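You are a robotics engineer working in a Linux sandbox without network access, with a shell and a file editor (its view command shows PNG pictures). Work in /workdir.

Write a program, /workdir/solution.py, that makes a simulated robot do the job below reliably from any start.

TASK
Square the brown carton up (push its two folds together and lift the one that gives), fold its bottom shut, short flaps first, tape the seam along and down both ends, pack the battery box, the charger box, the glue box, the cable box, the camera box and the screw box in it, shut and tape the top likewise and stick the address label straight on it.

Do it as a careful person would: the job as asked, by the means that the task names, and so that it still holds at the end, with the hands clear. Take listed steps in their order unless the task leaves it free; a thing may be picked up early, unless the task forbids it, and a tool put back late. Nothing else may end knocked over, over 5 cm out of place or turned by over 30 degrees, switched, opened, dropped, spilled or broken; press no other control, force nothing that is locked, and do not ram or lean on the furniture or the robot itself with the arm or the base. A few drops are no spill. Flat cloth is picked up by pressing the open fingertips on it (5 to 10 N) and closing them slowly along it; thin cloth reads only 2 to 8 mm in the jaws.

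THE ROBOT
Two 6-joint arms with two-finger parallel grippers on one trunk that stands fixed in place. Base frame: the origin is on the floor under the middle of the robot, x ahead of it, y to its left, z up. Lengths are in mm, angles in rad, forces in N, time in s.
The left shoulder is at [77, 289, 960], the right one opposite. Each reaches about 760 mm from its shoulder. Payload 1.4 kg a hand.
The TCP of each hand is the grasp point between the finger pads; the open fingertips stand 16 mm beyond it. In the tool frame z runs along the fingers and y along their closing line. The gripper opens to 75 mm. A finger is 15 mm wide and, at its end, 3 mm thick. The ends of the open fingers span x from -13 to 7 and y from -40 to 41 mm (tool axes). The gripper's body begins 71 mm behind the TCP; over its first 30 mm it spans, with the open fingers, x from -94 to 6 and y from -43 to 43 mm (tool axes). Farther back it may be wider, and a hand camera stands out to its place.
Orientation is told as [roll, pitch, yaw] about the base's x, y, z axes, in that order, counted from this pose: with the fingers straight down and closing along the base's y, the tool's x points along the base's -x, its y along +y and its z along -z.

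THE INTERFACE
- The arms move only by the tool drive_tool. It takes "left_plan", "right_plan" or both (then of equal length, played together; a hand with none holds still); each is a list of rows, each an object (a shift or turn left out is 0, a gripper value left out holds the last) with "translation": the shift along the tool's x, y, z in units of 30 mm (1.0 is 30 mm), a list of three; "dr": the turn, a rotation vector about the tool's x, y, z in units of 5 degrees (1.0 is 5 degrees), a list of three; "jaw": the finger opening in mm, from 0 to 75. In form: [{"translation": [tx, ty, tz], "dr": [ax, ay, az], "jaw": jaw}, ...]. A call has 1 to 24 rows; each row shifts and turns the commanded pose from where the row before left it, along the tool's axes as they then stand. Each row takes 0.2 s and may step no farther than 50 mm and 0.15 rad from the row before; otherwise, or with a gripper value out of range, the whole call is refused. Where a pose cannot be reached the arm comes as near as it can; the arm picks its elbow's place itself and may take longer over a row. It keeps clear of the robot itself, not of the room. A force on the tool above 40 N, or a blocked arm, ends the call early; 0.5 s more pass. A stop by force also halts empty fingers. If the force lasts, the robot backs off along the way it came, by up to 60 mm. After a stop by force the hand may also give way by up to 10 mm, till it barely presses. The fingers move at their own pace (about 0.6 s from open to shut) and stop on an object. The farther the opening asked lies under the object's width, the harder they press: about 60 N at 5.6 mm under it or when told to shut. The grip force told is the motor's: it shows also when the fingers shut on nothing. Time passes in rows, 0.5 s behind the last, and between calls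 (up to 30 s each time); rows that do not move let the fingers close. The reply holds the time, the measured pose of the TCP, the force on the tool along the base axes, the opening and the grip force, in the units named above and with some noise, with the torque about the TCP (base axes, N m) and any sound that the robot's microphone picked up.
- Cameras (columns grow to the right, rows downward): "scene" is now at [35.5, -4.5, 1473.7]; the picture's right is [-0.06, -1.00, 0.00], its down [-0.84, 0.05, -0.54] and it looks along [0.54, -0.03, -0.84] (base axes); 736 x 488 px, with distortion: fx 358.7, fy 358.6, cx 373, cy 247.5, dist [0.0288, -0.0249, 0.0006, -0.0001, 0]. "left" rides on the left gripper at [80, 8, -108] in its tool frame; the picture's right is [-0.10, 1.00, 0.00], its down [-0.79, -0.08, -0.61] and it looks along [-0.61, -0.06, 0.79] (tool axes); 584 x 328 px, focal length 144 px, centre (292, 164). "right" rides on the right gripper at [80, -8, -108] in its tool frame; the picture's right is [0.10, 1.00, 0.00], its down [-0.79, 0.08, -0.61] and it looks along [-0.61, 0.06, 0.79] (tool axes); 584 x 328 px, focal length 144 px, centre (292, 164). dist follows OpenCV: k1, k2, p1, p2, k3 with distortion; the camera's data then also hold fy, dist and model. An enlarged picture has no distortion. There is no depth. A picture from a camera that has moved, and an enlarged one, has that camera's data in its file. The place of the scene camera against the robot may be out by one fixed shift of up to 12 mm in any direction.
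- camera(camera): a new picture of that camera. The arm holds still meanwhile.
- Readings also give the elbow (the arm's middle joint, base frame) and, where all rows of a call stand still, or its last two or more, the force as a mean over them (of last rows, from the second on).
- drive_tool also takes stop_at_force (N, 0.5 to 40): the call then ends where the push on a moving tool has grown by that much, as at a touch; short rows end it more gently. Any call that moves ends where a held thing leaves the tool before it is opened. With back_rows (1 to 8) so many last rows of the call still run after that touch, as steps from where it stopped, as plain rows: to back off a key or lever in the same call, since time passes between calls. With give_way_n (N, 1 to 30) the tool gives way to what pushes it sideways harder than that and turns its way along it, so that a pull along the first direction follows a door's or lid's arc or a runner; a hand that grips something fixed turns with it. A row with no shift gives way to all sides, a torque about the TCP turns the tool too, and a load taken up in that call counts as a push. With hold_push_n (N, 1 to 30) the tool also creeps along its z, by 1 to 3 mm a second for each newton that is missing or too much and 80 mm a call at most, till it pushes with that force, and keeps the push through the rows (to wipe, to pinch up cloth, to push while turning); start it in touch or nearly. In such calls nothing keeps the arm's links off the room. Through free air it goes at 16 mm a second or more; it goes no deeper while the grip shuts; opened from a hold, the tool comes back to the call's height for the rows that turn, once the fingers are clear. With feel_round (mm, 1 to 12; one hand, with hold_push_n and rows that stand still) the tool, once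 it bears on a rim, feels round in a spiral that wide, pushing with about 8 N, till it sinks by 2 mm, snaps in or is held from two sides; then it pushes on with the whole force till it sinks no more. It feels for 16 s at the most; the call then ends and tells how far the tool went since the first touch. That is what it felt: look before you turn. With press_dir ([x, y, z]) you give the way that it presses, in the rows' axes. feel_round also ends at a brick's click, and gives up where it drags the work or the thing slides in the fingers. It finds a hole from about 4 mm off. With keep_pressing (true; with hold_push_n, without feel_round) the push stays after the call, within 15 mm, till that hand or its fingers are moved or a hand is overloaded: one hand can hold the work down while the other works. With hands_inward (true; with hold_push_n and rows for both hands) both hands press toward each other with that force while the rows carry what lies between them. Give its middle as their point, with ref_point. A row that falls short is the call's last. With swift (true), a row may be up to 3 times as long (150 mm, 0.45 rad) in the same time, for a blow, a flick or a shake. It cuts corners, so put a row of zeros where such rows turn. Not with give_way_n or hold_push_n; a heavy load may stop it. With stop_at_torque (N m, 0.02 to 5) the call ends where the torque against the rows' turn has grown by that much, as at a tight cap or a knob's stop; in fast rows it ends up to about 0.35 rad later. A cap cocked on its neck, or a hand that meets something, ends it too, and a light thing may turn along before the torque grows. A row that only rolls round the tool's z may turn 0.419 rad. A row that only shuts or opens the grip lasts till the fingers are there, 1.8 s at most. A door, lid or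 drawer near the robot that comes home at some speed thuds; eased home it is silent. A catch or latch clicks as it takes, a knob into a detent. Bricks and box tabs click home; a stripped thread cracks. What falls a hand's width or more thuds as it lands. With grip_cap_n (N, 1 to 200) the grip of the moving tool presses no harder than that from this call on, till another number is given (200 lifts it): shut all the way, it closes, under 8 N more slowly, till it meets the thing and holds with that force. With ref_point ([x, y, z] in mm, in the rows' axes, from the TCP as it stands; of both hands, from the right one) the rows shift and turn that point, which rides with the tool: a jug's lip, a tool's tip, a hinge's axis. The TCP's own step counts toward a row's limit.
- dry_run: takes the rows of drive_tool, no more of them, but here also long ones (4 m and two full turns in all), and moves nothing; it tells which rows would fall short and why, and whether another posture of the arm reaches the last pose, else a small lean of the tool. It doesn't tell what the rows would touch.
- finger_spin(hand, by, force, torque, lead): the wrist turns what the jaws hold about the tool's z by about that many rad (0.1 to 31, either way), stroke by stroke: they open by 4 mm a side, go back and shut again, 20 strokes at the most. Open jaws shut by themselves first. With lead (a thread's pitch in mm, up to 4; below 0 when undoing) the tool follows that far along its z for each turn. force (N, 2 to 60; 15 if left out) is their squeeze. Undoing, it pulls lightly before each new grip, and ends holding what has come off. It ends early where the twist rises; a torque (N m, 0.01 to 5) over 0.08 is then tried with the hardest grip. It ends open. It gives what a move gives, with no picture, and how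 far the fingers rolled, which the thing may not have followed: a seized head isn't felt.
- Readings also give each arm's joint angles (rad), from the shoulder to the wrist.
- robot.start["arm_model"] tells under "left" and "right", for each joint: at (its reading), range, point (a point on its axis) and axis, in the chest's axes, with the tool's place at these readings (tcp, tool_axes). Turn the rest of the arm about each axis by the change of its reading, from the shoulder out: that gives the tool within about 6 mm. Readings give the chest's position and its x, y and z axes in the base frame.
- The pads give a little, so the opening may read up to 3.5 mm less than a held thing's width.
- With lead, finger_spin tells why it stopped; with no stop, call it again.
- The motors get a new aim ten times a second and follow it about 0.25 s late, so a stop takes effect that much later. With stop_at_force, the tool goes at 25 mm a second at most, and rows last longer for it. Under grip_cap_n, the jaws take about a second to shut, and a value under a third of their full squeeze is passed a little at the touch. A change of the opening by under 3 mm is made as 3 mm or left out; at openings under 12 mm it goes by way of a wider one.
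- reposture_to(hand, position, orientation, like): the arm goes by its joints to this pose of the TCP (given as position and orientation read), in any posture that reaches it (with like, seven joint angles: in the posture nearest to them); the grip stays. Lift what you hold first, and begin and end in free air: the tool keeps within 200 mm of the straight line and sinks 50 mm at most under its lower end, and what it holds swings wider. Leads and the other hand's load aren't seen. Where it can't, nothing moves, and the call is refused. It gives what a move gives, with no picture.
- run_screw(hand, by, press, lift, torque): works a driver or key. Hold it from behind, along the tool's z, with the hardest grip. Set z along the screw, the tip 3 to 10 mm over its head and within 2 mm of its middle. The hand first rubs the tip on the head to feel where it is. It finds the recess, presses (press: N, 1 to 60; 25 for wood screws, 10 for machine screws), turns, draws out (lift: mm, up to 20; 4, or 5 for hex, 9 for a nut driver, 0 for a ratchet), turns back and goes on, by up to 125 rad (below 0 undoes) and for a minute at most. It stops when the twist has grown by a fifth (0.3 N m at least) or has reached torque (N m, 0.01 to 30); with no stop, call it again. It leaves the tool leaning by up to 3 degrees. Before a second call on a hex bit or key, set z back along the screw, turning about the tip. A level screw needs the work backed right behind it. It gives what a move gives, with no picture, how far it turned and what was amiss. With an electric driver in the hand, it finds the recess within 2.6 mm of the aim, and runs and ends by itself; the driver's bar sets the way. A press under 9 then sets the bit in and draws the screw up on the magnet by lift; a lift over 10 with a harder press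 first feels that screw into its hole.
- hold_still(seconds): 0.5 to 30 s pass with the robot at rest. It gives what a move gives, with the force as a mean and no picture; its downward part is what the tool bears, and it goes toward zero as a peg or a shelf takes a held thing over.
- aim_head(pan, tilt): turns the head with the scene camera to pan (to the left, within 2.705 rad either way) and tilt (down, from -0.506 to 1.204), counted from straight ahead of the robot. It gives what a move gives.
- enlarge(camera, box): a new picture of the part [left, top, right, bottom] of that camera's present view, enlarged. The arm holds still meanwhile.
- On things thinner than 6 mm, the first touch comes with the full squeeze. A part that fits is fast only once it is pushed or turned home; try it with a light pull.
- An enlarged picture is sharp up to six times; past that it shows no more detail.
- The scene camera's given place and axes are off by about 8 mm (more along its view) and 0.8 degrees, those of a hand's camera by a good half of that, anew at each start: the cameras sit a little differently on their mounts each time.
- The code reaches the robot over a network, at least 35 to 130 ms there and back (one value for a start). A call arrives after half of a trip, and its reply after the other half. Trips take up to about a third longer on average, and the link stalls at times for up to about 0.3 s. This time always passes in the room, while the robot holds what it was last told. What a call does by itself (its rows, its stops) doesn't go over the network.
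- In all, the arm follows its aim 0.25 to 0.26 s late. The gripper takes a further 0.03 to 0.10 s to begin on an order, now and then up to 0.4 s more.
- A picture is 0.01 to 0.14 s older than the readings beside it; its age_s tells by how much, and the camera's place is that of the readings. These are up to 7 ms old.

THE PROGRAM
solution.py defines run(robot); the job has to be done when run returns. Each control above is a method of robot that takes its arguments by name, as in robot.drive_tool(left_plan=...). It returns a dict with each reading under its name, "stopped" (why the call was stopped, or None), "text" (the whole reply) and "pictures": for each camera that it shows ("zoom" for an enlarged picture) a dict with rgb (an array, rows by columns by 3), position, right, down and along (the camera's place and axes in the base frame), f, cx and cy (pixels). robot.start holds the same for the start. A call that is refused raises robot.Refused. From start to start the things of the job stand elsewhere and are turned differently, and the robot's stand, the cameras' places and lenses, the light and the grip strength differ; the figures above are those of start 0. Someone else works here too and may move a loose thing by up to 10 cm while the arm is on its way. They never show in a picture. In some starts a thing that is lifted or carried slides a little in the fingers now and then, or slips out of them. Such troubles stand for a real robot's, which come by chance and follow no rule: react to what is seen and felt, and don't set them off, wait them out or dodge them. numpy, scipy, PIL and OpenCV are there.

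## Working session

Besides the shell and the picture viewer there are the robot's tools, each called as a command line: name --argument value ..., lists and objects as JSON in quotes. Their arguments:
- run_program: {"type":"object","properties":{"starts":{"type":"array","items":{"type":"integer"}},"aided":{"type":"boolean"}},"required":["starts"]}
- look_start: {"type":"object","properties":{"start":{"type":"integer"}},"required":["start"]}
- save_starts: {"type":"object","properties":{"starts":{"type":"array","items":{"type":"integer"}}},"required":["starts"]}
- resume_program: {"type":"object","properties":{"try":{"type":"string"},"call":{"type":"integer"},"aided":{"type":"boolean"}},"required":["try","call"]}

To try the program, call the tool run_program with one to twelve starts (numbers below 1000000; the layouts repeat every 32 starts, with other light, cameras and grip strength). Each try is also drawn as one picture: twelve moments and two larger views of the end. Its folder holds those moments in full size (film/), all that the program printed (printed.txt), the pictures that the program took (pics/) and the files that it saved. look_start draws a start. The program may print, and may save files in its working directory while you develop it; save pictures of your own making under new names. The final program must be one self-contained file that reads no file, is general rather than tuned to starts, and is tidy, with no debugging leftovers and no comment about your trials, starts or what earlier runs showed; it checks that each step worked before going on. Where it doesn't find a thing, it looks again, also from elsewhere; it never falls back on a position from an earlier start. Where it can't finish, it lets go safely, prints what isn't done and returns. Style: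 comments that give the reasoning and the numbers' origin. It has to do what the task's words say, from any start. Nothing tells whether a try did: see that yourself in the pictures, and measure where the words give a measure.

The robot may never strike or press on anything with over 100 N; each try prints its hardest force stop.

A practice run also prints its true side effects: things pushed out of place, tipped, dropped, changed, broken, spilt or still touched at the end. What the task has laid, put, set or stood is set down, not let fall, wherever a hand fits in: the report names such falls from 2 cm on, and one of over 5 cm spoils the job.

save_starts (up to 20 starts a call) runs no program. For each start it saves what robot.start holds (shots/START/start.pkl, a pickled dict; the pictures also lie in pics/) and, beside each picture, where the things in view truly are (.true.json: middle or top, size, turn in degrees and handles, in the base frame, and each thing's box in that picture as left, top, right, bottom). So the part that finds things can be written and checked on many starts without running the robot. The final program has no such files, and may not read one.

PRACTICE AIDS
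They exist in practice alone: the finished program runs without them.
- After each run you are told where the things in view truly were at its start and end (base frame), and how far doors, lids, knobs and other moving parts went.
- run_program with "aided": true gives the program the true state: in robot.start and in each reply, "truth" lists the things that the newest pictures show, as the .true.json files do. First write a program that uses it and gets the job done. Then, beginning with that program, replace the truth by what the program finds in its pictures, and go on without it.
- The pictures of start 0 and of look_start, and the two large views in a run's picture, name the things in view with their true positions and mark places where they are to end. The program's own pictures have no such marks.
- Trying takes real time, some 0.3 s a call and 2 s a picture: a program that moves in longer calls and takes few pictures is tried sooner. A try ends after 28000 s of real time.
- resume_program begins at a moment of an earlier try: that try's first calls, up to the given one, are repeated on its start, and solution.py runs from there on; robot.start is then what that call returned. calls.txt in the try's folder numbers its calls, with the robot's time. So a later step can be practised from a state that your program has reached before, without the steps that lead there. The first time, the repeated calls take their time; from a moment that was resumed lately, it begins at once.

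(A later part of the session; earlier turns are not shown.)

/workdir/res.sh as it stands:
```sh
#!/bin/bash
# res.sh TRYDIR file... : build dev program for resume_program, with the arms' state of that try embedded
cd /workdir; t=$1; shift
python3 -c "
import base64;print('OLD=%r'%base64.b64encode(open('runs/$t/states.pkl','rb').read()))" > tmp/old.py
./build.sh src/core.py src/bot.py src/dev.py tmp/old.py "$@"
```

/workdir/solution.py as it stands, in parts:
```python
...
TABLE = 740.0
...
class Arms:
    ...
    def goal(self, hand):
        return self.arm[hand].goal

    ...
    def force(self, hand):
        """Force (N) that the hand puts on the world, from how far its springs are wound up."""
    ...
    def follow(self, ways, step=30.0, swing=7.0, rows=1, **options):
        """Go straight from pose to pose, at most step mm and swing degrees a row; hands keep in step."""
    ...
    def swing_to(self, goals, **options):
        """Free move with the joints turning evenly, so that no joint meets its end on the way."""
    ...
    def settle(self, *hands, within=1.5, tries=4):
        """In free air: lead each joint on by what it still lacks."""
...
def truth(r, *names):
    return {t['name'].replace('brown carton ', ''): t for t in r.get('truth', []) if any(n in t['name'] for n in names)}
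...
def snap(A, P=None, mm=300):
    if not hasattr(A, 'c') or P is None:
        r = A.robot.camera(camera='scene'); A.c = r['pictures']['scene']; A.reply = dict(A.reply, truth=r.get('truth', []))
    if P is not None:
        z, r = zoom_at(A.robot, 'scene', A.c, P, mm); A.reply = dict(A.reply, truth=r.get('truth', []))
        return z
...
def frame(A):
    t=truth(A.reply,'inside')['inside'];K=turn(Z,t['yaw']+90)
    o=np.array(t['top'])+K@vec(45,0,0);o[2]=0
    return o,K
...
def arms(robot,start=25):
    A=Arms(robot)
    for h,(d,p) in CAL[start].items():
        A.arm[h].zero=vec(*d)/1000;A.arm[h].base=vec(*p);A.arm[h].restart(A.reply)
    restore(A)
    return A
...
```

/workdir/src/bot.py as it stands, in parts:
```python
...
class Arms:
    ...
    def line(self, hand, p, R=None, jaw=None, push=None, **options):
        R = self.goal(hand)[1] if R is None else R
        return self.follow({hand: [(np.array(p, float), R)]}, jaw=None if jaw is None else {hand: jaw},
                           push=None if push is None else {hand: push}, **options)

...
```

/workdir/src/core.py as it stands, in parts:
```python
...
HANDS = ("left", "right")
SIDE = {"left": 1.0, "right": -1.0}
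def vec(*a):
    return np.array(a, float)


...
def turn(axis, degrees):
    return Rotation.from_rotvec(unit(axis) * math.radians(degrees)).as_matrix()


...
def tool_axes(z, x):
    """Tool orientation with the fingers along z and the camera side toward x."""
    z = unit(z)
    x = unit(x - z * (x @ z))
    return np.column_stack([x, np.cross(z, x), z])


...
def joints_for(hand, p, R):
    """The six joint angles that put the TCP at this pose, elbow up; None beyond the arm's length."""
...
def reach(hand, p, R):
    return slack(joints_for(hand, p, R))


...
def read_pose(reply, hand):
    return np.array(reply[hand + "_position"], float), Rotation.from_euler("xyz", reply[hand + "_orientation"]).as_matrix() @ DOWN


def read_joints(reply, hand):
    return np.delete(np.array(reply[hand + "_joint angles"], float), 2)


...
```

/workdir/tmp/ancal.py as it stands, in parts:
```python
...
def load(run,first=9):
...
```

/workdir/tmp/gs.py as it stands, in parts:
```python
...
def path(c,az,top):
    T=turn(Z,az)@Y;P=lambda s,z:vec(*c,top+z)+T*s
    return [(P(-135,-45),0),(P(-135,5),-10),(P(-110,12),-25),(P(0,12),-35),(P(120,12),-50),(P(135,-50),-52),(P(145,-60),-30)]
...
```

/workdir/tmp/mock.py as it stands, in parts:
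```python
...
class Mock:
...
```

View /workdir/tmp/t.png

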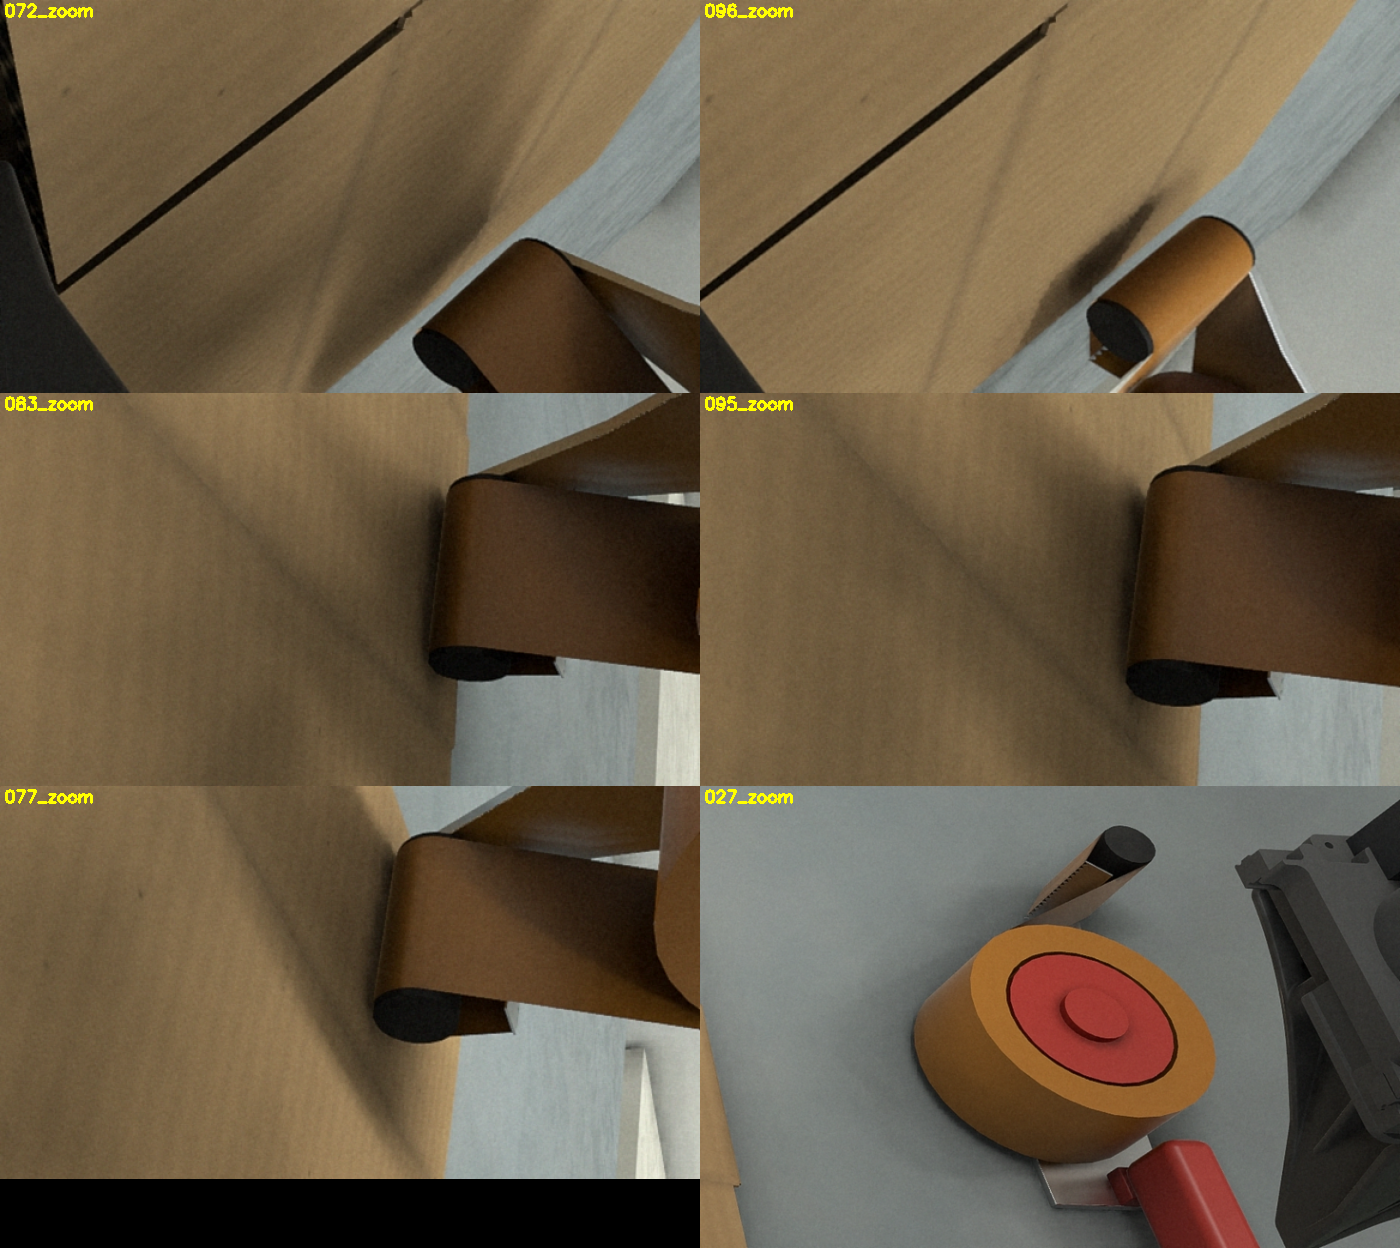

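```bash
cd /workdir
python3 - <<'E'
import json,glob
d=json.load(open('shots/25/pics/000_scene.true.json'))
for t in (d if isinstance(d,list) else d.get('things',d)): print(t)
E
cat tmp/gs.py; cat tmp/mock.py | head -70
```

```text
{'name': 'battery box', 'centre': [387.0, 116.0, 749.0], 'size': [88.0, 52.0, 18.0], 'yaw': -144.0, 'tilt': 0, 'foot_top_z': [740.0, 758.0], 'box': [328, 277, 368, 323]}
{'name': 'brown carton inside', 'top': [445.0, -105.0, 828.0], 'size': [228.0, 158.0], 'yaw': -90.0}
{'name': 'charger box', 'centre': [601.0, 267.0, 757.0], 'size': [72.0, 46.0, 34.0], 'yaw': 140.0, 'tilt': 0, 'foot_top_z': [740.0, 774.0]}
{'name': 'glue box', 'centre': [444.0, 211.0, 753.0], 'size': [104.0, 30.0, 26.0], 'yaw': -178.0, 'tilt': 0, 'foot_top_z': [740.0, 766.0], 'box': [298, 248, 321, 295]}
{'name': 'cable box', 'centre': [515.0, 85.0, 752.0], 'size': [84.0, 44.0, 24.0], 'yaw': -2.0, 'tilt': 0, 'foot_top_z': [740.0, 764.0], 'box': [356, 233, 381, 270]}
{'name': 'camera box', 'centre': [432.0, 336.0, 751.0], 'size': [56.0, 42.0, 22.0], 'yaw': -15.0, 'tilt': 0, 'foot_top_z': [740.0, 762.0], 'box': [238, 255, 270, 286]}
{'name': 'screw box', 'centre': [550.0, 158.0, 750.0], 'size': [58.0, 38.0, 20.0], 'yaw': -67.0, 'tilt': 0, 'foot_top_z': [740.0, 760.0], 'box': [331, 225, 349, 247]}
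{'name': 'address label', 'centre': [665.0, 150.0, 815.0], 'size': [76.0, 114.0, 0.0], 'yaw': -90.0, 'tilt': 0, 'foot_top_z': [814.0, 816.0], 'box': [336, 165, 369, 198]}
{'name': 'brown carton left bottom flap', 'centre': [400.0, -70.0, 749.0], 'handles': [[365.0, -97.0, 750.0]], 'moves': 'turns', 'axis': [0.0, -1.0, 0.03], 'pivot': [443.0, -70.0, 749.0], 'now': 0.0, 'shut_open': [90.0, 0.0], 'box': [394, 282, 474, 327]}
{'name': 'brown carton front bottom flap', 'centre': [396.0, -105.0, 742.0], 'handles': [[361.0, -66.0, 742.0]], 'moves': 'turns', 'axis': [0.0, 1.0, 0.0], 'pivot': [439.0, -105.0, 742.0], 'now': 0.0, 'shut_open': [90.0, 0.0], 'box': [394, 293, 507, 335]}
{'name': 'brown carton left wall', 'centre': [490.0, -70.0, 749.0], 'moves': 'turns', 'axis': [-1.0, 0.0, 0.0], 'pivot': [490.0, -155.0, 750.0], 'now': 2.0, 'shut_open': [90.0, 0.0], 'box': [396, 248, 474, 290]}
{'name': 'brown carton back bottom flap', 'centre': [396.0, -275.0, 752.0], 'handles': [[362.0, -314.0, 752.0]], 'moves': 'turns', 'axis': [0.0, -1.0, 0.0], 'pivot': [439.0, -275.0, 752.0], 'now': 0.0, 'shut_open': [90.0, 0.0], 'box': [476, 291, 595, 343]}
{'name': 'brown carton back wall', 'centre': [490.0, -275.0, 752.0], 'moves': 'turns', 'axis': [-1.0, 0.0, 0.0], 'pivot': [490.0, -395.0, 750.0], 'now': 178.0, 'shut_open': [90.0, 0.0], 'box': [473, 257, 589, 305]}
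{'name': 'brown carton left top flap', 'centre': [580.0, -70.0, 749.0], 'handles': [[615.0, -70.0, 749.0]], 'moves': 'turns', 'axis': [0.0, 1.0, -0.03], 'pivot': [537.0, -70.0, 749.0], 'now': 0.0, 'shut_open': [90.0, 0.0], 'box': [401, 219, 458, 252]}
{'name': 'brown carton front top flap', 'centre': [584.0, -105.0, 742.0], 'handles': [[619.0, -105.0, 742.0]], 'moves': 'turns', 'axis': [0.0, -1.0, 0.0], 'pivot': [541.0, -105.0, 742.0], 'now': 0.0, 'shut_open': [90.0, 0.0]}
{'name': 'brown carton back top flap', 'centre': [584.0, -275.0, 752.0], 'handles': [[619.0, -275.0, 752.0]], 'moves': 'turns', 'axis': [0.0, 1.0, 0.0], 'pivot': [541.0, -275.0, 752.0], 'now': 0.0, 'shut_open': [90.0, 0.0], 'box': [520, 228, 578, 263]}
exec(open('/workdir/src/core.py').read())
import itertools,json
ROLLER=vec(141.5,-50.5,0)
def grip(a,flip):  # tool axes in gun frame
    z=-Z*math.cos(math.radians(a))+X*math.sin(math.radians(a))
    return tool_axes(z,X if flip else -X)
def gunR(az,g):
    a=turn(Z,az)@X;T=np.cross(Z,a);gx=-Z*math.cos(math.radians(g))+T*math.sin(math.radians(g))
    return np.column_stack([gx,np.cross(-a,gx),-a])
def path(c,az,top):
    T=turn(Z,az)@Y;P=lambda s,z:vec(*c,top+z)+T*s
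    return [(P(-135,-45),0),(P(-135,5),-10),(P(-110,12),-25),(P(0,12),-35),(P(120,12),-50),(P(135,-50),-52),(P(145,-60),-30)]
def score(hand,a,flip,c,az,top,at=-70):
    G=grip(a,flip);s=9;mx=999
    for r,g in path(c,az,top):
        K=gunR(az,g);p=r+K@(vec(at,-18,0)-ROLLER);R=K@G
        s=min(s,reach(hand,p,R));mx=min(mx,p[0],(p-R@TCP_FROM_WRIST)[0]+40)
        if s<0: break
    return s,mx
if __name__=='__main__':
  for flip in (0,1):
    for a in (-30,0,30,45,60):
        out=[]
        for az in range(-120,181,30):
            good=[]
            for c in itertools.product(range(350,601,50),range(-350,51,50)):
                s1,m1=score('right',a,flip,c,az,848)
                if s1>0.1 and m1>220:
                    s2,m2=score('right',a,flip,c,az,934);good.append(s2>.1 and m2>220)
            if good: out.append(f'az{az}:{len(good)}/{sum(good)}')
        print('flip',flip,'a',a,*out)
  for n in range(0):pass
import sys,pickle,runpy,json,numpy as np
from scipy.spatial.transform import Rotation as Rot
sys.path.insert(0,'/workdir/src')
import core
class Mock:
    class Refused(Exception): pass
    def __init__(s,n):
        s.start=pickle.load(open(f'/workdir/shots/{n%32}/start.pkl','rb'))
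        T={}
        for c in ['scene','left','right']:
            for t in json.load(open(f'/workdir/shots/{n%32}/pics/000_{c}.true.json'))['things']: T[t['name']]=t
        s.start['truth']=list(T.values())
        s.r=dict(s.start);s.n=0
        s.P={h:core.read_pose(s.start,h) for h in core.HANDS}
    def drive_tool(s,left_plan=None,right_plan=None,**k):
        s.n+=1;r=dict(s.r)
        for h,pl in (('left',left_plan),('right',right_plan)):
            if not pl: continue
            assert len(pl)<=24
            p,R=s.P[h];said=False
            for i,row in enumerate(pl):
                t=np.array(row.get('translation',[0,0,0]))*30;d=np.radians(np.array(row.get('dr',[0,0,0]))*5)
                assert np.linalg.norm(t)<=50 and np.linalg.norm(d)<=.15,(t,d)
                p=p+R@t;R=R@core.from_rotvec(d)
                if 'jaw' in row: r[h+'_width']=row['jaw']
                if core.reach(h,p,R)<0 and not said: print('!!! call',s.n,h,'row',i,'unreachable',p.round(),core.joints_for(h,p,R));said=True
            s.P[h]=(p,R)
            q=core.joints_for(h,p,R)
            if q is not None: r[h+'_joint angles']=list(np.insert(q,2,0))
            r[h+'_position']=list(p);r[h+'_orientation']=list(Rot.from_matrix(R@core.DOWN.T).as_euler('xyz'))
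        s.r=r;return r
    def __getattr__(s,name):
        def f(**k):
            s.n+=1
            r=dict(s.r);r['pictures']=dict(r['pictures']);r['pictures']['zoom']=r['pictures']['scene'];return r
        return f
if __name__=='__main__':
    import os;os.chdir('/workdir/tmp')
    runpy.run_path('/workdir/solution.py')['run'](Mock(int(sys.argv[1])))
```

```bash
cd /workdir; cat tmp/map.py | head -50; cat tmp/top.py | head -30; grep -il "gun" runs/*/printed.txt | head; ls shots/25 shots/25/pics
```

```text
import sys;sys.path.insert(0,'src')
from core import *
def m(name,R,hand='right'):
    print(name)
    print('   z\\x',' '.join('%4d'%x for x in range(150,801,50)))
    for z in range(1200,740,-50):
        print('%6d'%z,' '.join(('%4d'%(100*s) if (s:=reach(hand,vec(x,-300,z),R))>0 else '   .') for x in range(150,801,50)))
for t in (-30,0,30,60,90): m(f'tilt fwd {t}',turn(Y,-t)@DOWN)
import sys,json;sys.path.insert(0,'src')
exec(open('src/core.py').read());exec(open('src/dev.py').read())
ims=[]
for s in map(int,sys.argv[1:]):
    c=pickle.load(open(f'shots/{s}/start.pkl','rb'))['pictures']['scene']
    xs=np.arange(1000,100,-3.5);ys=np.arange(600,-800,-3.5)
    Yg,Xg=np.meshgrid(ys,xs)
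    uv=project(c,np.stack([Xg,Yg,Xg*0+742],-1)).astype(np.float32)
    im=cv2.remap(c['rgb'][:,:,::-1].copy(),uv[...,0],uv[...,1],cv2.INTER_LINEAR)
    for x in range(200,1000,200):
        for y in range(-600,600,200): cv2.circle(im,(int((600-y)/3.5),int((1000-x)/3.5)),3 if y==0 else 1,(0,255,255),-1)
    cv2.putText(im,str(s),(5,25),0,0.8,(0,0,255),2);ims.append(im)
cv2.imwrite('tmp/t.png',np.vstack([np.hstack(ims[i:i+4]) for i in range(0,len(ims),4)]))
runs/004_start12/printed.txt
runs/005_start12/printed.txt
runs/007_start12/printed.txt
runs/016_start25/printed.txt
runs/022_start25/printed.txt
runs/023_start25/printed.txt
runs/024_start25/printed.txt
runs/025_start25/printed.txt
runs/026_start25/printed.txt
runs/027_start25/printed.txt
shots/25:
pics
start.pkl

shots/25/pics:
000_left.json
000_left.png
000_left.true.json
000_right.json
000_right.png
000_right.true.json
000_scene.json
000_scene.png
000_scene.true.json
```

```bash
cd /workdir; cat > tmp/r1.py <<'E'
exec(open('/workdir/src/core.py').read())
def hold(h,c,phi,tau,sg,yaw=0):
    s=SIDE[h];K=turn(Z,yaw);L=K@Y;d=K@turn(Y,-phi)@-Z
    z=-s*L*math.sin(math.radians(tau))+d*math.cos(math.radians(tau))
    x=sg*(-s*L*math.cos(math.radians(tau))-d*math.sin(math.radians(tau)))
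    R=tool_axes(z,x);return c+s*L*122-R@vec(7 if sg>0 else -13,0,16),R
if __name__=='__main__':
  for tau in (45,55,65):
    for sg in (1,-1):
        for y in (-50,-150,-250):
          out=[]
          for x,z in ((350,827),(420,827),(500,827),(350,900),(420,900),(500,900)):
            ok=[p for p in range(-90,150,5) if all(reach(h,*hold(h,vec(x,y,z),p,tau,sg))>.08 for h in HANDS)]
            out.append(f'{x},{z}:{ok[0]}..{ok[-1]}' if ok else '-')
          print(tau,sg,y,*out)
E
python3 tmp/r1.py
```

```text
45 1 -50 350,827:-45..55 420,827:-35..65 500,827:-20..75 350,900:-35..70 420,900:-25..75 500,900:-10..85
45 1 -150 350,827:50..55 420,827:45..65 500,827:30..80 350,900:50..70 420,900:45..80 500,900:30..85
45 1 -250 350,827:60..70 420,827:55..75 500,827:50..85 350,900:60..80 420,900:55..80 500,900:50..90
45 -1 -50 350,827:-40..45 420,827:-30..60 500,827:-15..70 350,900:-30..55 420,900:-20..75 500,900:-10..80
45 -1 -150 350,827:-25..5 420,827:-20..70 500,827:-5..75 350,900:-15..5 420,900:-5..80 500,900:0..80
45 -1 -250 - - 500,827:80..85 - - 500,900:80..85
55 1 -50 350,827:-50..55 420,827:-35..65 500,827:-20..80 350,900:-35..70 420,900:-25..75 500,900:-10..90
55 1 -150 350,827:50..55 420,827:45..65 500,827:35..85 350,900:50..70 420,900:45..80 500,900:35..90
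55 1 -250 350,827:60..65 420,827:55..80 500,827:50..75 350,900:60..65 420,900:55..75 500,900:50..75
55 -1 -50 350,827:-40..50 420,827:-30..60 500,827:-15..70 350,900:-30..55 420,900:-20..70 500,900:-10..80
55 -1 -150 350,827:-25..-25 420,827:-15..-15 500,827:-5..75 - - 500,900:65..85
55 -1 -250 - - - - - -
65 1 -50 350,827:-50..55 420,827:-35..70 500,827:-20..85 350,900:-40..70 420,900:-25..80 500,900:-10..90
65 1 -150 350,827:50..50 420,827:45..70 500,827:40..75 350,900:50..70 420,900:45..70 500,900:40..75
65 1 -250 - - - - - -
65 -1 -50 350,827:-40..45 420,827:-30..60 500,827:-15..70 350,900:-30..65 420,900:-20..70 500,900:-10..80
65 -1 -150 - - - - - -
65 -1 -250 - - - - - -
```

```bash
cd /workdir; cat > tmp/lay.py <<'E'
import json,numpy as np,cv2,math
def load(n):
    T={}
    for c in ['scene','left','right']:
        for t in json.load(open(f'/workdir/shots/{n}/pics/000_{c}.true.json'))['things']: T[t['name']]=t
    return T
if __name__=='__main__':
  ims=[]
  for n in range(32):
    T=load(n);im=np.full((190,330,3),255,np.uint8)
    px=lambda p:(int((550-p[1])/4),int((900-p[0])/4))
    def rect(c,sz,yaw,col,th=1):
        a=math.radians(yaw);u=np.array([math.cos(a),math.sin(a)]);v=np.array([-u[1],u[0]]);c=np.array(c[:2])
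        cv2.polylines(im,[np.array([px(c+u*i*sz[0]/2+v*j*sz[1]/2) for i,j in((1,1),(1,-1),(-1,-1),(-1,1))])],True,col,th)
    for x in range(200,900,200): cv2.line(im,px((x,550)),px((x,-770)),(225,225,225))
    for y in range(-600,600,300): cv2.line(im,px((900,y)),px((150,y)),(225,225,225) if y else (150,150,150))
    for k,t in T.items():
        if k.endswith('box'): rect(t['centre'],t['size'],t['yaw'],(255,0,0))
        elif 'label' in k or 'gun' in k: rect(t['centre'],t['size'],t['yaw'],(0,160,0))
        elif 'inside' in k:
            a=math.radians(t['yaw']+90);u=np.array([math.cos(a),math.sin(a)]);v=np.array([-u[1],u[0]]);o=np.array(t['top'][:2])+45*u
            rect(o-85*v,(273,410),t['yaw']+90,(0,100,200));rect(o,(273,240),t['yaw']+90,(0,60,120),2)
    cv2.putText(im,str(n),(5,20),0,.6,(0,0,255),2);cv2.rectangle(im,(0,0),(329,189),(0,0,0));ims.append(im)
  cv2.imwrite('/workdir/tmp/t.png',np.vstack([np.hstack(ims[i:i+4]) for i in range(0,32,4)]))
E
python3 tmp/lay.py
```

```text
(no output)
```

View /workdir/tmp/t.png

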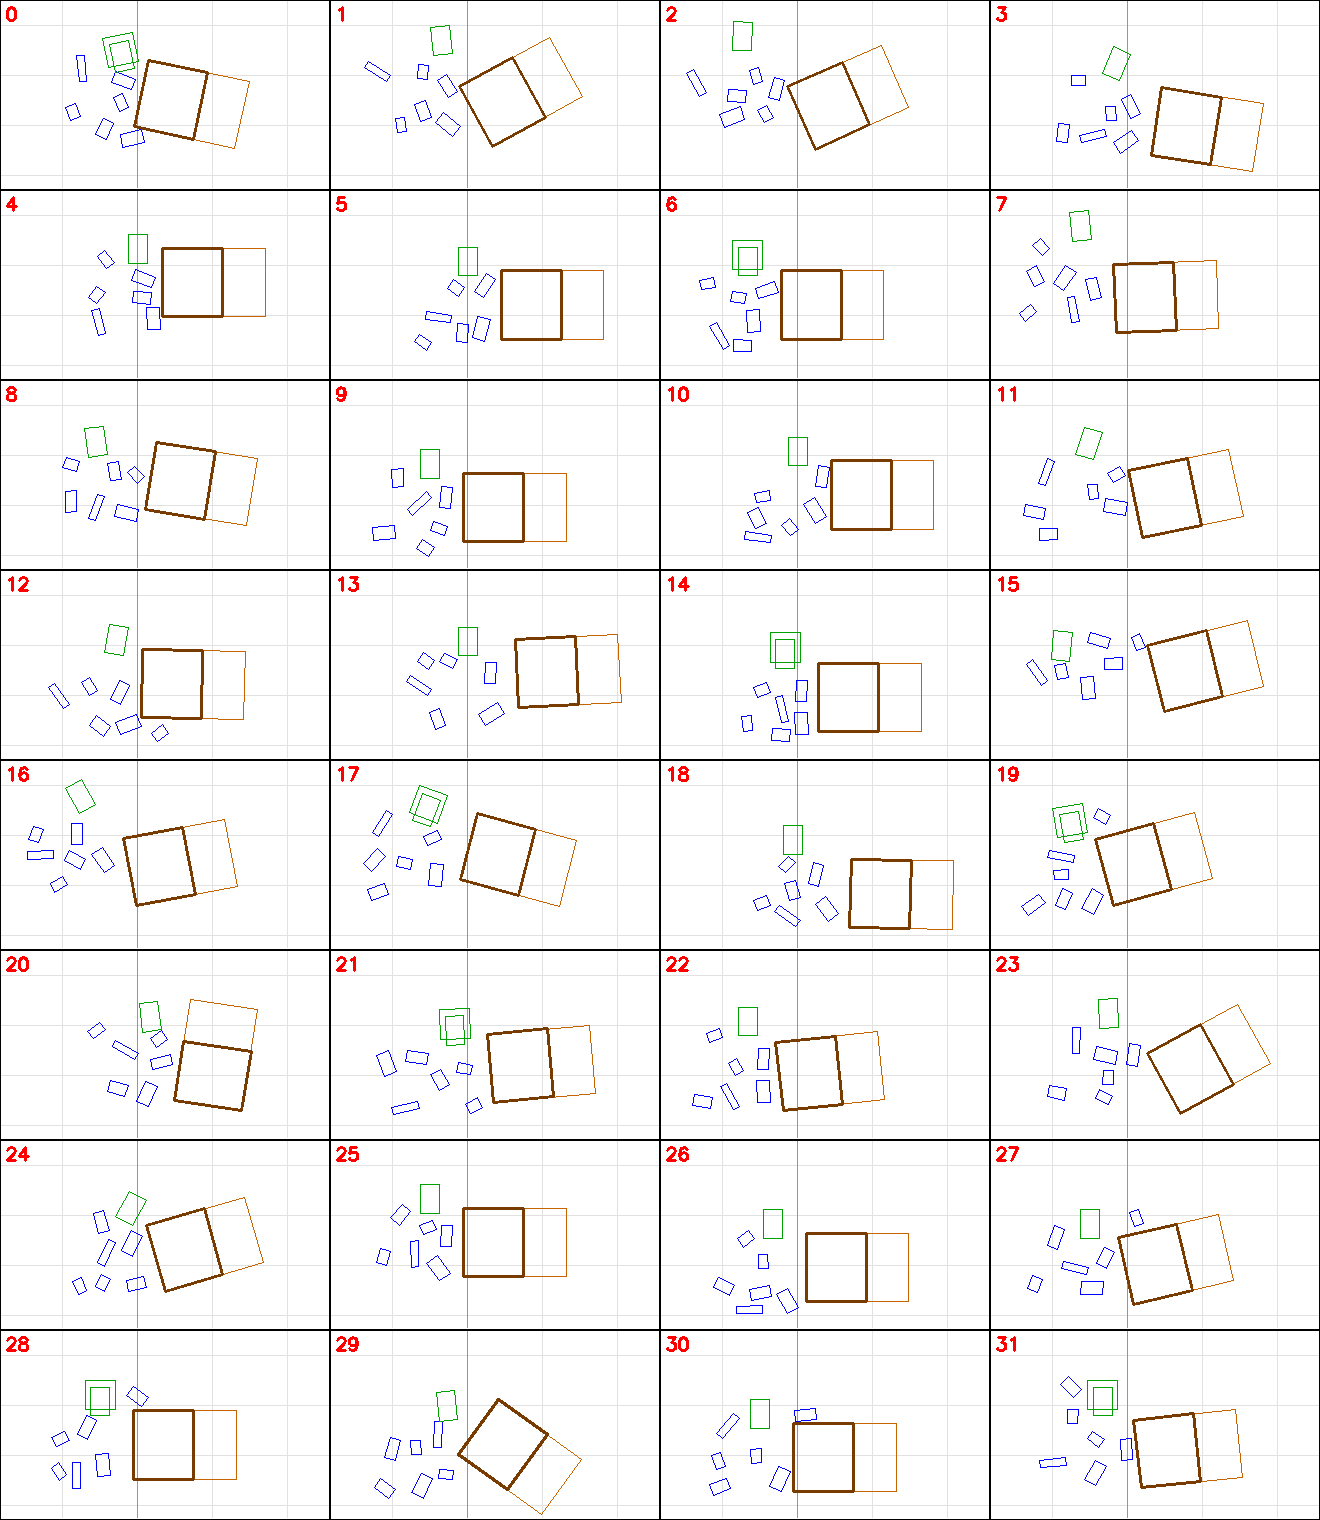

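```bash
cd /workdir; cat > tmp/h2.py <<'E'
def sd(a): return math.sin(math.radians(a))
def cd(a): return math.cos(math.radians(a))
TIPS={1:vec(7,0,16),-1:vec(-13,0,16)}
def side_pose(h,c,yaw,phi,tau,out=122,sg=-1):
    s=SIDE[h];K=turn(Z,yaw);L=K@Y;d=K@turn(Y,-phi)@-Z
    R=tool_axes(-s*L*sd(tau)+d*cd(tau),sg*(-s*L*cd(tau)-d*sd(tau)))
    return c+s*L*out-R@TIPS[sg],R
def both(f): return {h:f(h) for h in HANDS}
def rep(A,tag,*names):
    T=truth(A.reply,'carton');s=f"{tag} t={A.reply['t']:.0f} "
    for h in HANDS: s+=f"{h[0]}F{A.force(h).round().astype(int)} "
    for k,t in T.items():
        if any(n in k for n in names): s+=f"|{k.replace('bottom','B').replace('top','T').replace(' flap','')[:8]} "+(f"{t['now']:.0f}" if 'now' in t else f"{t['top']} {t['yaw']}")
    print(s,*[A.reply[k] for k in A.reply if 'sound' in k or 'heard' in k])
def tip_over(A,c0,yaw0,c1,yaw1,phi0=68,F=6,tau=58):
    for h in HANDS: A.arm[h].point=TIPS[-1]
    A.swing_to(both(lambda h:side_pose(h,c0+60*Z,yaw0,phi0,tau,175)),jaw=both(lambda h:75))
    A.follow(both(lambda h:[side_pose(h,c0,yaw0,phi0,tau,140)]));A.settle(*HANDS)
    A.follow(both(lambda h:[side_pose(h,c0,yaw0,phi0,tau,122)]),step=5)
    push=lambda yaw,F:both(lambda h:-SIDE[h]*F*(turn(Z,yaw)@Y))
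    A.follow(both(lambda h:[side_pose(h,c0,yaw0,phi0,tau,122)]),rows=4,push=push(yaw0,F));rep(A,'squeeze','wall','inside')
    way=[(c0+20*Z,yaw0,phi0)]
    for k in range(1,10):
        t=k/9;c=c0+(c1-c0)*t;a=90*t
        half=(87,137) if c0[2]<c1[2] else (137,87)
        c[2]=TABLE+22+half[0]*cd(a)+half[1]*sd(a);way.append((c,yaw0+(yaw1-yaw0)*t,phi0-a))
    A.follow(both(lambda h:[side_pose(h,c,y,p,tau) for c,y,p in way]),step=12,swing=4,push=push(yaw1,F));rep(A,'turned','wall','inside')
    A.follow(both(lambda h:[side_pose(h,c1,yaw1,phi0-90,tau)]),step=4);rep(A,'down','wall','inside')
    A.follow(both(lambda h:[A.goal(h)]),rows=5,push=push(yaw1,0))
    A.follow(both(lambda h:[side_pose(h,c1,yaw1,phi0-90,tau,165)]),step=8);rep(A,'free','wall','inside','flap')
E
cat > tmp/f1.py <<'E'
@logged
def run(robot):
    A=arms(robot);snap(A)
    o,K=frame(A);yaw=math.degrees(math.atan2(K[1,0],K[0,0]))
    p,R=A.goal('left');A.line('left',p,push=0*Z,rows=2)
    A.follow({'left':[(p+vec(-30,0,25),R),(p+vec(-50,60,120),R),(p+vec(0,220,200),R)],'right':[(A.goal('right')[0]+vec(0,-30,10)*k,A.goal('right')[1]) for k in (1,2,3)]},push=both(lambda h:0*Z))
    snap(A);rep(A,'start','wall','inside','flap');o,K=frame(A)
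    c1=vec(400,-60,876)
    tip_over(A,o+vec(0,0,827),yaw,c1,0)
    snap(A);snap(A,c1+50*Z,330);rep(A,'up','wall','inside','flap')
    for k,t in truth(A.reply,'wall').items(): print(k,t['centre'])
E
cat > tmp/mockr.py <<'E'
import sys,pickle,runpy,os
sys.path.insert(0,'/workdir/tmp');from mock import *
# mockr.py TRYDIR t : mock starting from the logged state nearest to robot time t
L=pickle.load(open(f'/workdir/runs/{sys.argv[1]}/log.pkl','rb'));t=float(sys.argv[2])
sent,r,ok=min(L,key=lambda e:abs(e[1]['t']-t))
m=Mock(int(sys.argv[1].split('start')[1]));pics=m.start['pictures'];m.start=dict(r,pictures=pics);m.r=dict(m.start);m.P=dict(sent)
if not r.get('truth'): m.r['truth']=m.start['truth']=[e[1]['truth'] for e in L if e[1].get('truth')][-1]
os.chdir('/workdir/tmp');runpy.run_path('/workdir/solution.py')['run'](m)
E
cat > rchk.sh <<'E'
#!/bin/bash
# rchk.sh TRYDIR CALL files... : build for resume + kinematic mock from that call
cd /workdir; d=$1; c=$2; shift 2; ./res.sh $d "$@"
t=$(awk -v c=$c '$1+0==c' runs/$d/calls.txt | grep -oE 't ?=? ?[0-9.]+' | tail -1 | grep -oE '[0-9.]+')
python3 tmp/mockr.py $d ${t:-1e9} 2>&1 | grep -E '!!|Error|Failed|line [0-9]+, in ' | head -8
E
chmod +x rchk.sh; tail -4 runs/021_start25/calls.txt
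```

```text
74 114.2 s drive_tool
75 115.8 s drive_tool
76 121.4 s hold_still
77 122.2 s drive_tool
```

```bash
cd /workdir; sed -i 's/^t=.*/t=$(awk -v c=$c '"'"'$1+0==c{print $2}'"'"' runs\/$d\/calls.txt)/' rchk.sh; cat rchk.sh; ./rchk.sh 021_start25 77 tmp/h2.py tmp/f1.py; cat runs/021_start25/printed.txt | tail -5
```

```text
#!/bin/bash
# rchk.sh TRYDIR CALL files... : build for resume + kinematic mock from that call
cd /workdir; d=$1; c=$2; shift 2; ./res.sh $d "$@"
t=$(awk -v c=$c '$1+0==c{print $2}' runs/$d/calls.txt)
python3 tmp/mockr.py $d ${t:-1e9} 2>&1 | grep -E '!!|Error|Failed|line [0-9]+, in ' | head -8
  File "/workdir/tmp/mockr.py", line 8, in <module>
  File "/workdir/solution.py", line 409, in run
  File "/workdir/solution.py", line 466, in run
  File "/workdir/solution.py", line 444, in tip_over
  File "/workdir/solution.py", line 297, in swing_to
    raise Failed(f"the {hand} hand cannot reach {np.round(goals[hand][0])}")
<run_path>.Failed: the right hand cannot reach [ 527. -270.  886.]
105 wall 94.4 [ 0.5  0.1 -0. ] [1. 0. 0.] [466.0, -78.0, 828.0]
90 wall 93.4 [ 0.5 -0.3  0.2] [ 2. -1.  0.] [466.0, -78.0, 828.0]
75 wall 93.4 [ 0.3 -0.1  0.1] [ 0. -0.  1.] [466.0, -78.0, 828.0]
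rest 93.4
75 wall 93.4 [ 0.5  0.8 -0.9] [ 2. -5. -2.] [466.0, -78.0, 828.0]
```

```bash
cd /workdir; cat > tmp/r1.py <<'E'
exec(open('/workdir/src/core.py').read());exec(open('/workdir/tmp/h2.py').read())
np.set_printoptions(precision=2,suppress=True)
for h in HANDS:
  for out in (122,175):
    for phi in (68,20,-22):
      print(h,out,phi,joints_for(h,*side_pose(h,vec(510 if phi>30 else 400,-75,880),0,phi,58,out)))
for tau in (50,58):
    for sg in (1,-1):
        for y in (0,-50,-100):
          out=[]
          for x,z in ((350,827),(420,827),(500,827),(350,900),(420,900),(500,900)):
            ok=[p for p in range(-90,150,5) if all(reach(h,*side_pose(h,vec(x,y,z),0,p,tau,o,sg))>.08 for h in HANDS for o in (122,145))]
            out.append(f'{x},{z}:{ok[0]}..{ok[-1]}({len(ok)})' if ok else '-')
          print(tau,sg,y,*out)
E
python3 tmp/r1.py
```

```text
left 122 68 [ 0.33  0.63  2.31 -1.11  0.87 -1.41]
left 122 20 [ 0.37  0.23  2.31 -0.16  0.76 -1.06]
left 122 -22 [ 0.29  0.6   1.67  0.77  0.52 -1.01]
left 175 68 [ 0.18  0.6   2.37 -1.09  0.73 -1.47]
left 175 20 [ 0.2   0.19  2.33  0.01  0.65 -1.25]
left 175 -22 [ 0.16  0.62  1.64  1.01  0.52 -1.27]
right 122 68 [-0.1   0.55  2.36 -0.89  0.46 -1.66]
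right 122 20 [-0.12  0.24  2.19  0.54  0.53 -1.79]
right 122 -22 [-0.09  0.71  1.51  1.43  0.6  -1.72]
right 175 68 [-0.26  0.54  2.29 -0.61  0.33 -1.87]
right 175 20 [-0.29  0.35  2.05  0.88  0.53 -2.13]
right 175 -22 [-0.22  0.79  1.4   1.61  0.67 -1.91]
50 1 0 350,827:-50..55(22) 420,827:-35..65(21) 500,827:-20..80(21) 350,900:-40..70(23) 420,900:-30..75(22) 500,900:-15..85(21)
50 1 -50 350,827:-45..55(21) 420,827:-30..65(20) 500,827:-15..75(19) 350,900:-30..65(20) 420,900:-20..75(20) 500,900:-10..85(20)
50 1 -100 350,827:35..55(5) 420,827:15..65(11) 500,827:-10..80(19) 350,900:35..65(7) 420,900:15..75(13) 500,900:0..85(18)
50 -1 0 350,827:-45..45(19) 420,827:-30..60(19) 500,827:-20..70(19) 350,900:-30..55(18) 420,900:-25..70(20) 500,900:-10..80(19)
50 -1 -50 350,827:-35..45(17) 420,827:-25..60(18) 500,827:-15..70(18) 350,900:-25..55(17) 420,900:-15..70(18) 500,900:-5..80(18)
50 -1 -100 350,827:-30..15(10) 420,827:-20..60(17) 500,827:-10..70(17) 350,900:-15..15(7) 420,900:-10..75(18) 500,900:0..80(17)
58 1 0 350,827:-55..60(24) 420,827:-40..70(23) 500,827:-25..80(22) 350,900:-40..70(23) 420,900:-30..80(23) 500,900:-15..90(22)
58 1 -50 350,827:-45..55(21) 420,827:-30..65(20) 500,827:-15..80(20) 350,900:-30..70(21) 420,900:-20..75(20) 500,900:-10..90(21)
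58 1 -100 350,827:35..50(4) 420,827:25..65(9) 500,827:-5..80(18) 350,900:35..65(7) 420,900:25..75(11) 500,900:0..90(19)
58 -1 0 350,827:-45..50(20) 420,827:-35..60(20) 500,827:-20..70(19) 350,900:-35..55(19) 420,900:-25..70(20) 500,900:-15..80(20)
58 -1 -50 350,827:-35..50(18) 420,827:-25..60(18) 500,827:-15..70(18) 350,900:-25..60(18) 420,900:-15..70(18) 500,900:-5..80(18)
58 -1 -100 350,827:-30..-15(4) 420,827:-15..-5(3) 500,827:-5..70(13) - 420,900:-5..75(2) 500,900:5..80(13)
```

```bash
cd /workdir; sed -i 's/out=122,sg=-1/out=122,sg=1/; s/A.arm\[h\].point=TIPS\[-1\]/A.arm[h].point=TIPS[1]/; s/tau,175)/tau,150)/; s/tau,165)/tau,150)/; s/F=6,tau=58/F=6,tau=52/' tmp/h2.py; sed -i 's/vec(400,-60,876)/vec(400,-45,876)/' tmp/f1.py; ./rchk.sh 021_start25 77 tmp/h2.py tmp/f1.py
cat > tmp/r2.py <<'E'
import pickle,sys
exec(open('/workdir/src/core.py').read());np.set_printoptions(precision=2,suppress=True)
L=pickle.load(open('/workdir/runs/021_start25/log.pkl','rb'));r=L[-1][1]
for h in HANDS: print(read_joints(r,h),read_pose(r,h)[0])
E
python3 tmp/r2.py
```

```text
[ 1.13  0.83  1.79 -0.18  1.9  -0.67] [ 350.6 -121.5  764.6]
[-0.19  0.75  1.24  1.14  0.85 -0.27] [ 480.5 -277.   901.6]
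```

resume_program --try "021_start25" --call 77 --aided true

```text
start 25: the program ran to its end; ended at 150 s after 16 calls; force stops 0; side effects: none; picture: runs/029_start25/film.png
truly, at the start (base frame, mm): battery box middle [387.0, 116.0, 749.0], turned -144.0 degrees; brown carton inside top [445.0, -105.0, 828.0], turned -90.0 degrees; charger box middle [601.0, 267.0, 757.0], turned 140.0 degrees; glue box middle [444.0, 211.0, 753.0], turned -178.0 degrees; cable box middle [515.0, 85.0, 752.0], turned -2.0 degrees; camera box middle [432.0, 336.0, 751.0], turned -15.0 degrees; screw box middle [550.0, 158.0, 750.0], turned -67.0 degrees; address label middle [665.0, 150.0, 815.0], turned -90.0 degrees; brown carton left bottom flap middle [400.0, -70.0, 749.0], turned to 0.0 degrees (shut 90.0, open 0.0); brown carton front bottom flap middle [396.0, -105.0, 742.0], turned to 0.0 degrees (shut 90.0, open 0.0); brown carton left wall middle [490.0, -70.0, 749.0], turned to 2.0 degrees (shut 90.0, open 0.0); brown carton back bottom flap middle [396.0, -275.0, 752.0], turned to 0.0 degrees (shut 90.0, open 0.0); brown carton back wall middle [490.0, -275.0, 752.0], turned to 178.0 degrees (shut 90.0, open 0.0); brown carton left top flap middle [580.0, -70.0, 749.0], turned to 0.0 degrees (shut 90.0, open 0.0); brown carton front top flap middle [584.0, -105.0, 742.0], turned to 0.0 degrees (shut 90.0, open 0.0); brown carton back top flap middle [584.0, -275.0, 752.0], turned to 0.0 degrees (shut 90.0, open 0.0)
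truly, at the end (base frame, mm): brown carton middle [598.0, -76.0, 742.0], turned -116.0 degrees; battery box middle [387.0, 116.0, 749.0], turned -144.0 degrees; charger box middle [601.0, 267.0, 757.0], turned 140.0 degrees; glue box middle [444.0, 211.0, 753.0], turned -178.0 degrees; cable box middle [525.0, 114.0, 752.0], turned -8.0 degrees; camera box middle [432.0, 336.0, 751.0], turned -15.0 degrees; screw box middle [553.0, 167.0, 750.0], turned -62.0 degrees; address label middle [665.0, 150.0, 815.0], turned -90.0 degrees; brown carton right bottom flap middle [464.0, -147.0, 828.0], turned to -0.1 degrees (shut 90.0, open 0.0); brown carton right wall middle [545.0, -186.0, 829.0], turned to 89.8 degrees (shut 90.0, open 0.0); brown carton left bottom flap middle [569.0, 72.0, 829.0], turned to 1.5 degrees (shut 90.0, open 0.0); brown carton back bottom flap middle [513.0, -36.0, 916.0], turned to -0.2 degrees (shut 90.0, open 0.0); brown carton right top flap middle [626.0, -225.0, 828.0], turned to 0.0 degrees (shut 90.0, open 0.0); brown carton front bottom flap middle [513.0, -35.0, 742.0], turned to 0.7 degrees (shut 90.0, open 0.0); brown carton back wall middle [598.0, -76.0, 915.0], turned to 90.2 degrees (shut 90.0, open 0.0); brown carton left wall middle [651.0, 33.0, 829.0], turned to 89.8 degrees (shut 90.0, open 0.0)
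truly, parts that move: brown carton left bottom flap turns from 90 (shut) to 0 (open) degrees: 0 at the start, -0.7 to 1.5 on the way, 1.5 at the end; brown carton front bottom flap turns from 90 (shut) to 0 (open) degrees: 0 at the start, -0.2 to 1.7 on the way, 0.7 at the end; brown carton left wall turns from 90 (shut) to 0 (open) degrees: 2 at the start, 2 to 93.4 on the way, 89.8 at the end; brown carton back bottom flap turns from 90 (shut) to 0 (open) degrees: 0 at the start, -0.2 to 0 on the way, -0.2 at the end; brown carton back wall turns from 90 (shut) to 0 (open) degrees: 178 at the start, 45 to 178 on the way, 90.2 at the end; brown carton left top flap turns from 90 (shut) to 0 (open) degrees: 0 at the start, 0 to 0.8 on the way, 0.8 at the end; brown carton front top flap turns from 90 (shut) to 0 (open) degrees: 0 at the start, 0 to 1 on the way, 1 at the end; brown carton back top flap turns from 90 (shut) to 0 (open) degrees: 0 at the start, -1.1 to 0 on the way, -1.1 at the end
restored 122.2 122.2
start t=127 lF[ 2  0 -2] rF[ 0 -1  1] |inside [466.0, -78.0, 828.0] -86.0|left B 0|back B 0|right wa 93|right B -0|left wal 93|back wal 87|right T 0|left T 1|front B 1
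squeeze t=138 lF[-1  0  0] rF[-1  0  1] |right wa 90|left wal 90|back wal 90
turned t=145 lF[0 0 0] rF[0 1 0] |right wa 90|back wal 90|left wal 90
down t=147 lF[0 0 0] rF[0 0 0] |right wa 90|back wal 90|left wal 90
free t=150 lF[0 0 0] rF[0 0 0] |right B -0|right wa 90|left B 2|back B -0|right T 0|front B 1|back wal 90|left wal 90|back T -1|front T 1
up t=150 lF[0 0 0] rF[0 0 0] |right B -0|right wa 90|left B 2|back B -0|right T 0|front B 1|back wal 90|left wal 90
right wall [545.0, -186.0, 829.0]
back wall [598.0, -76.0, 915.0]
left wall [651.0, 33.0, 829.0]
```

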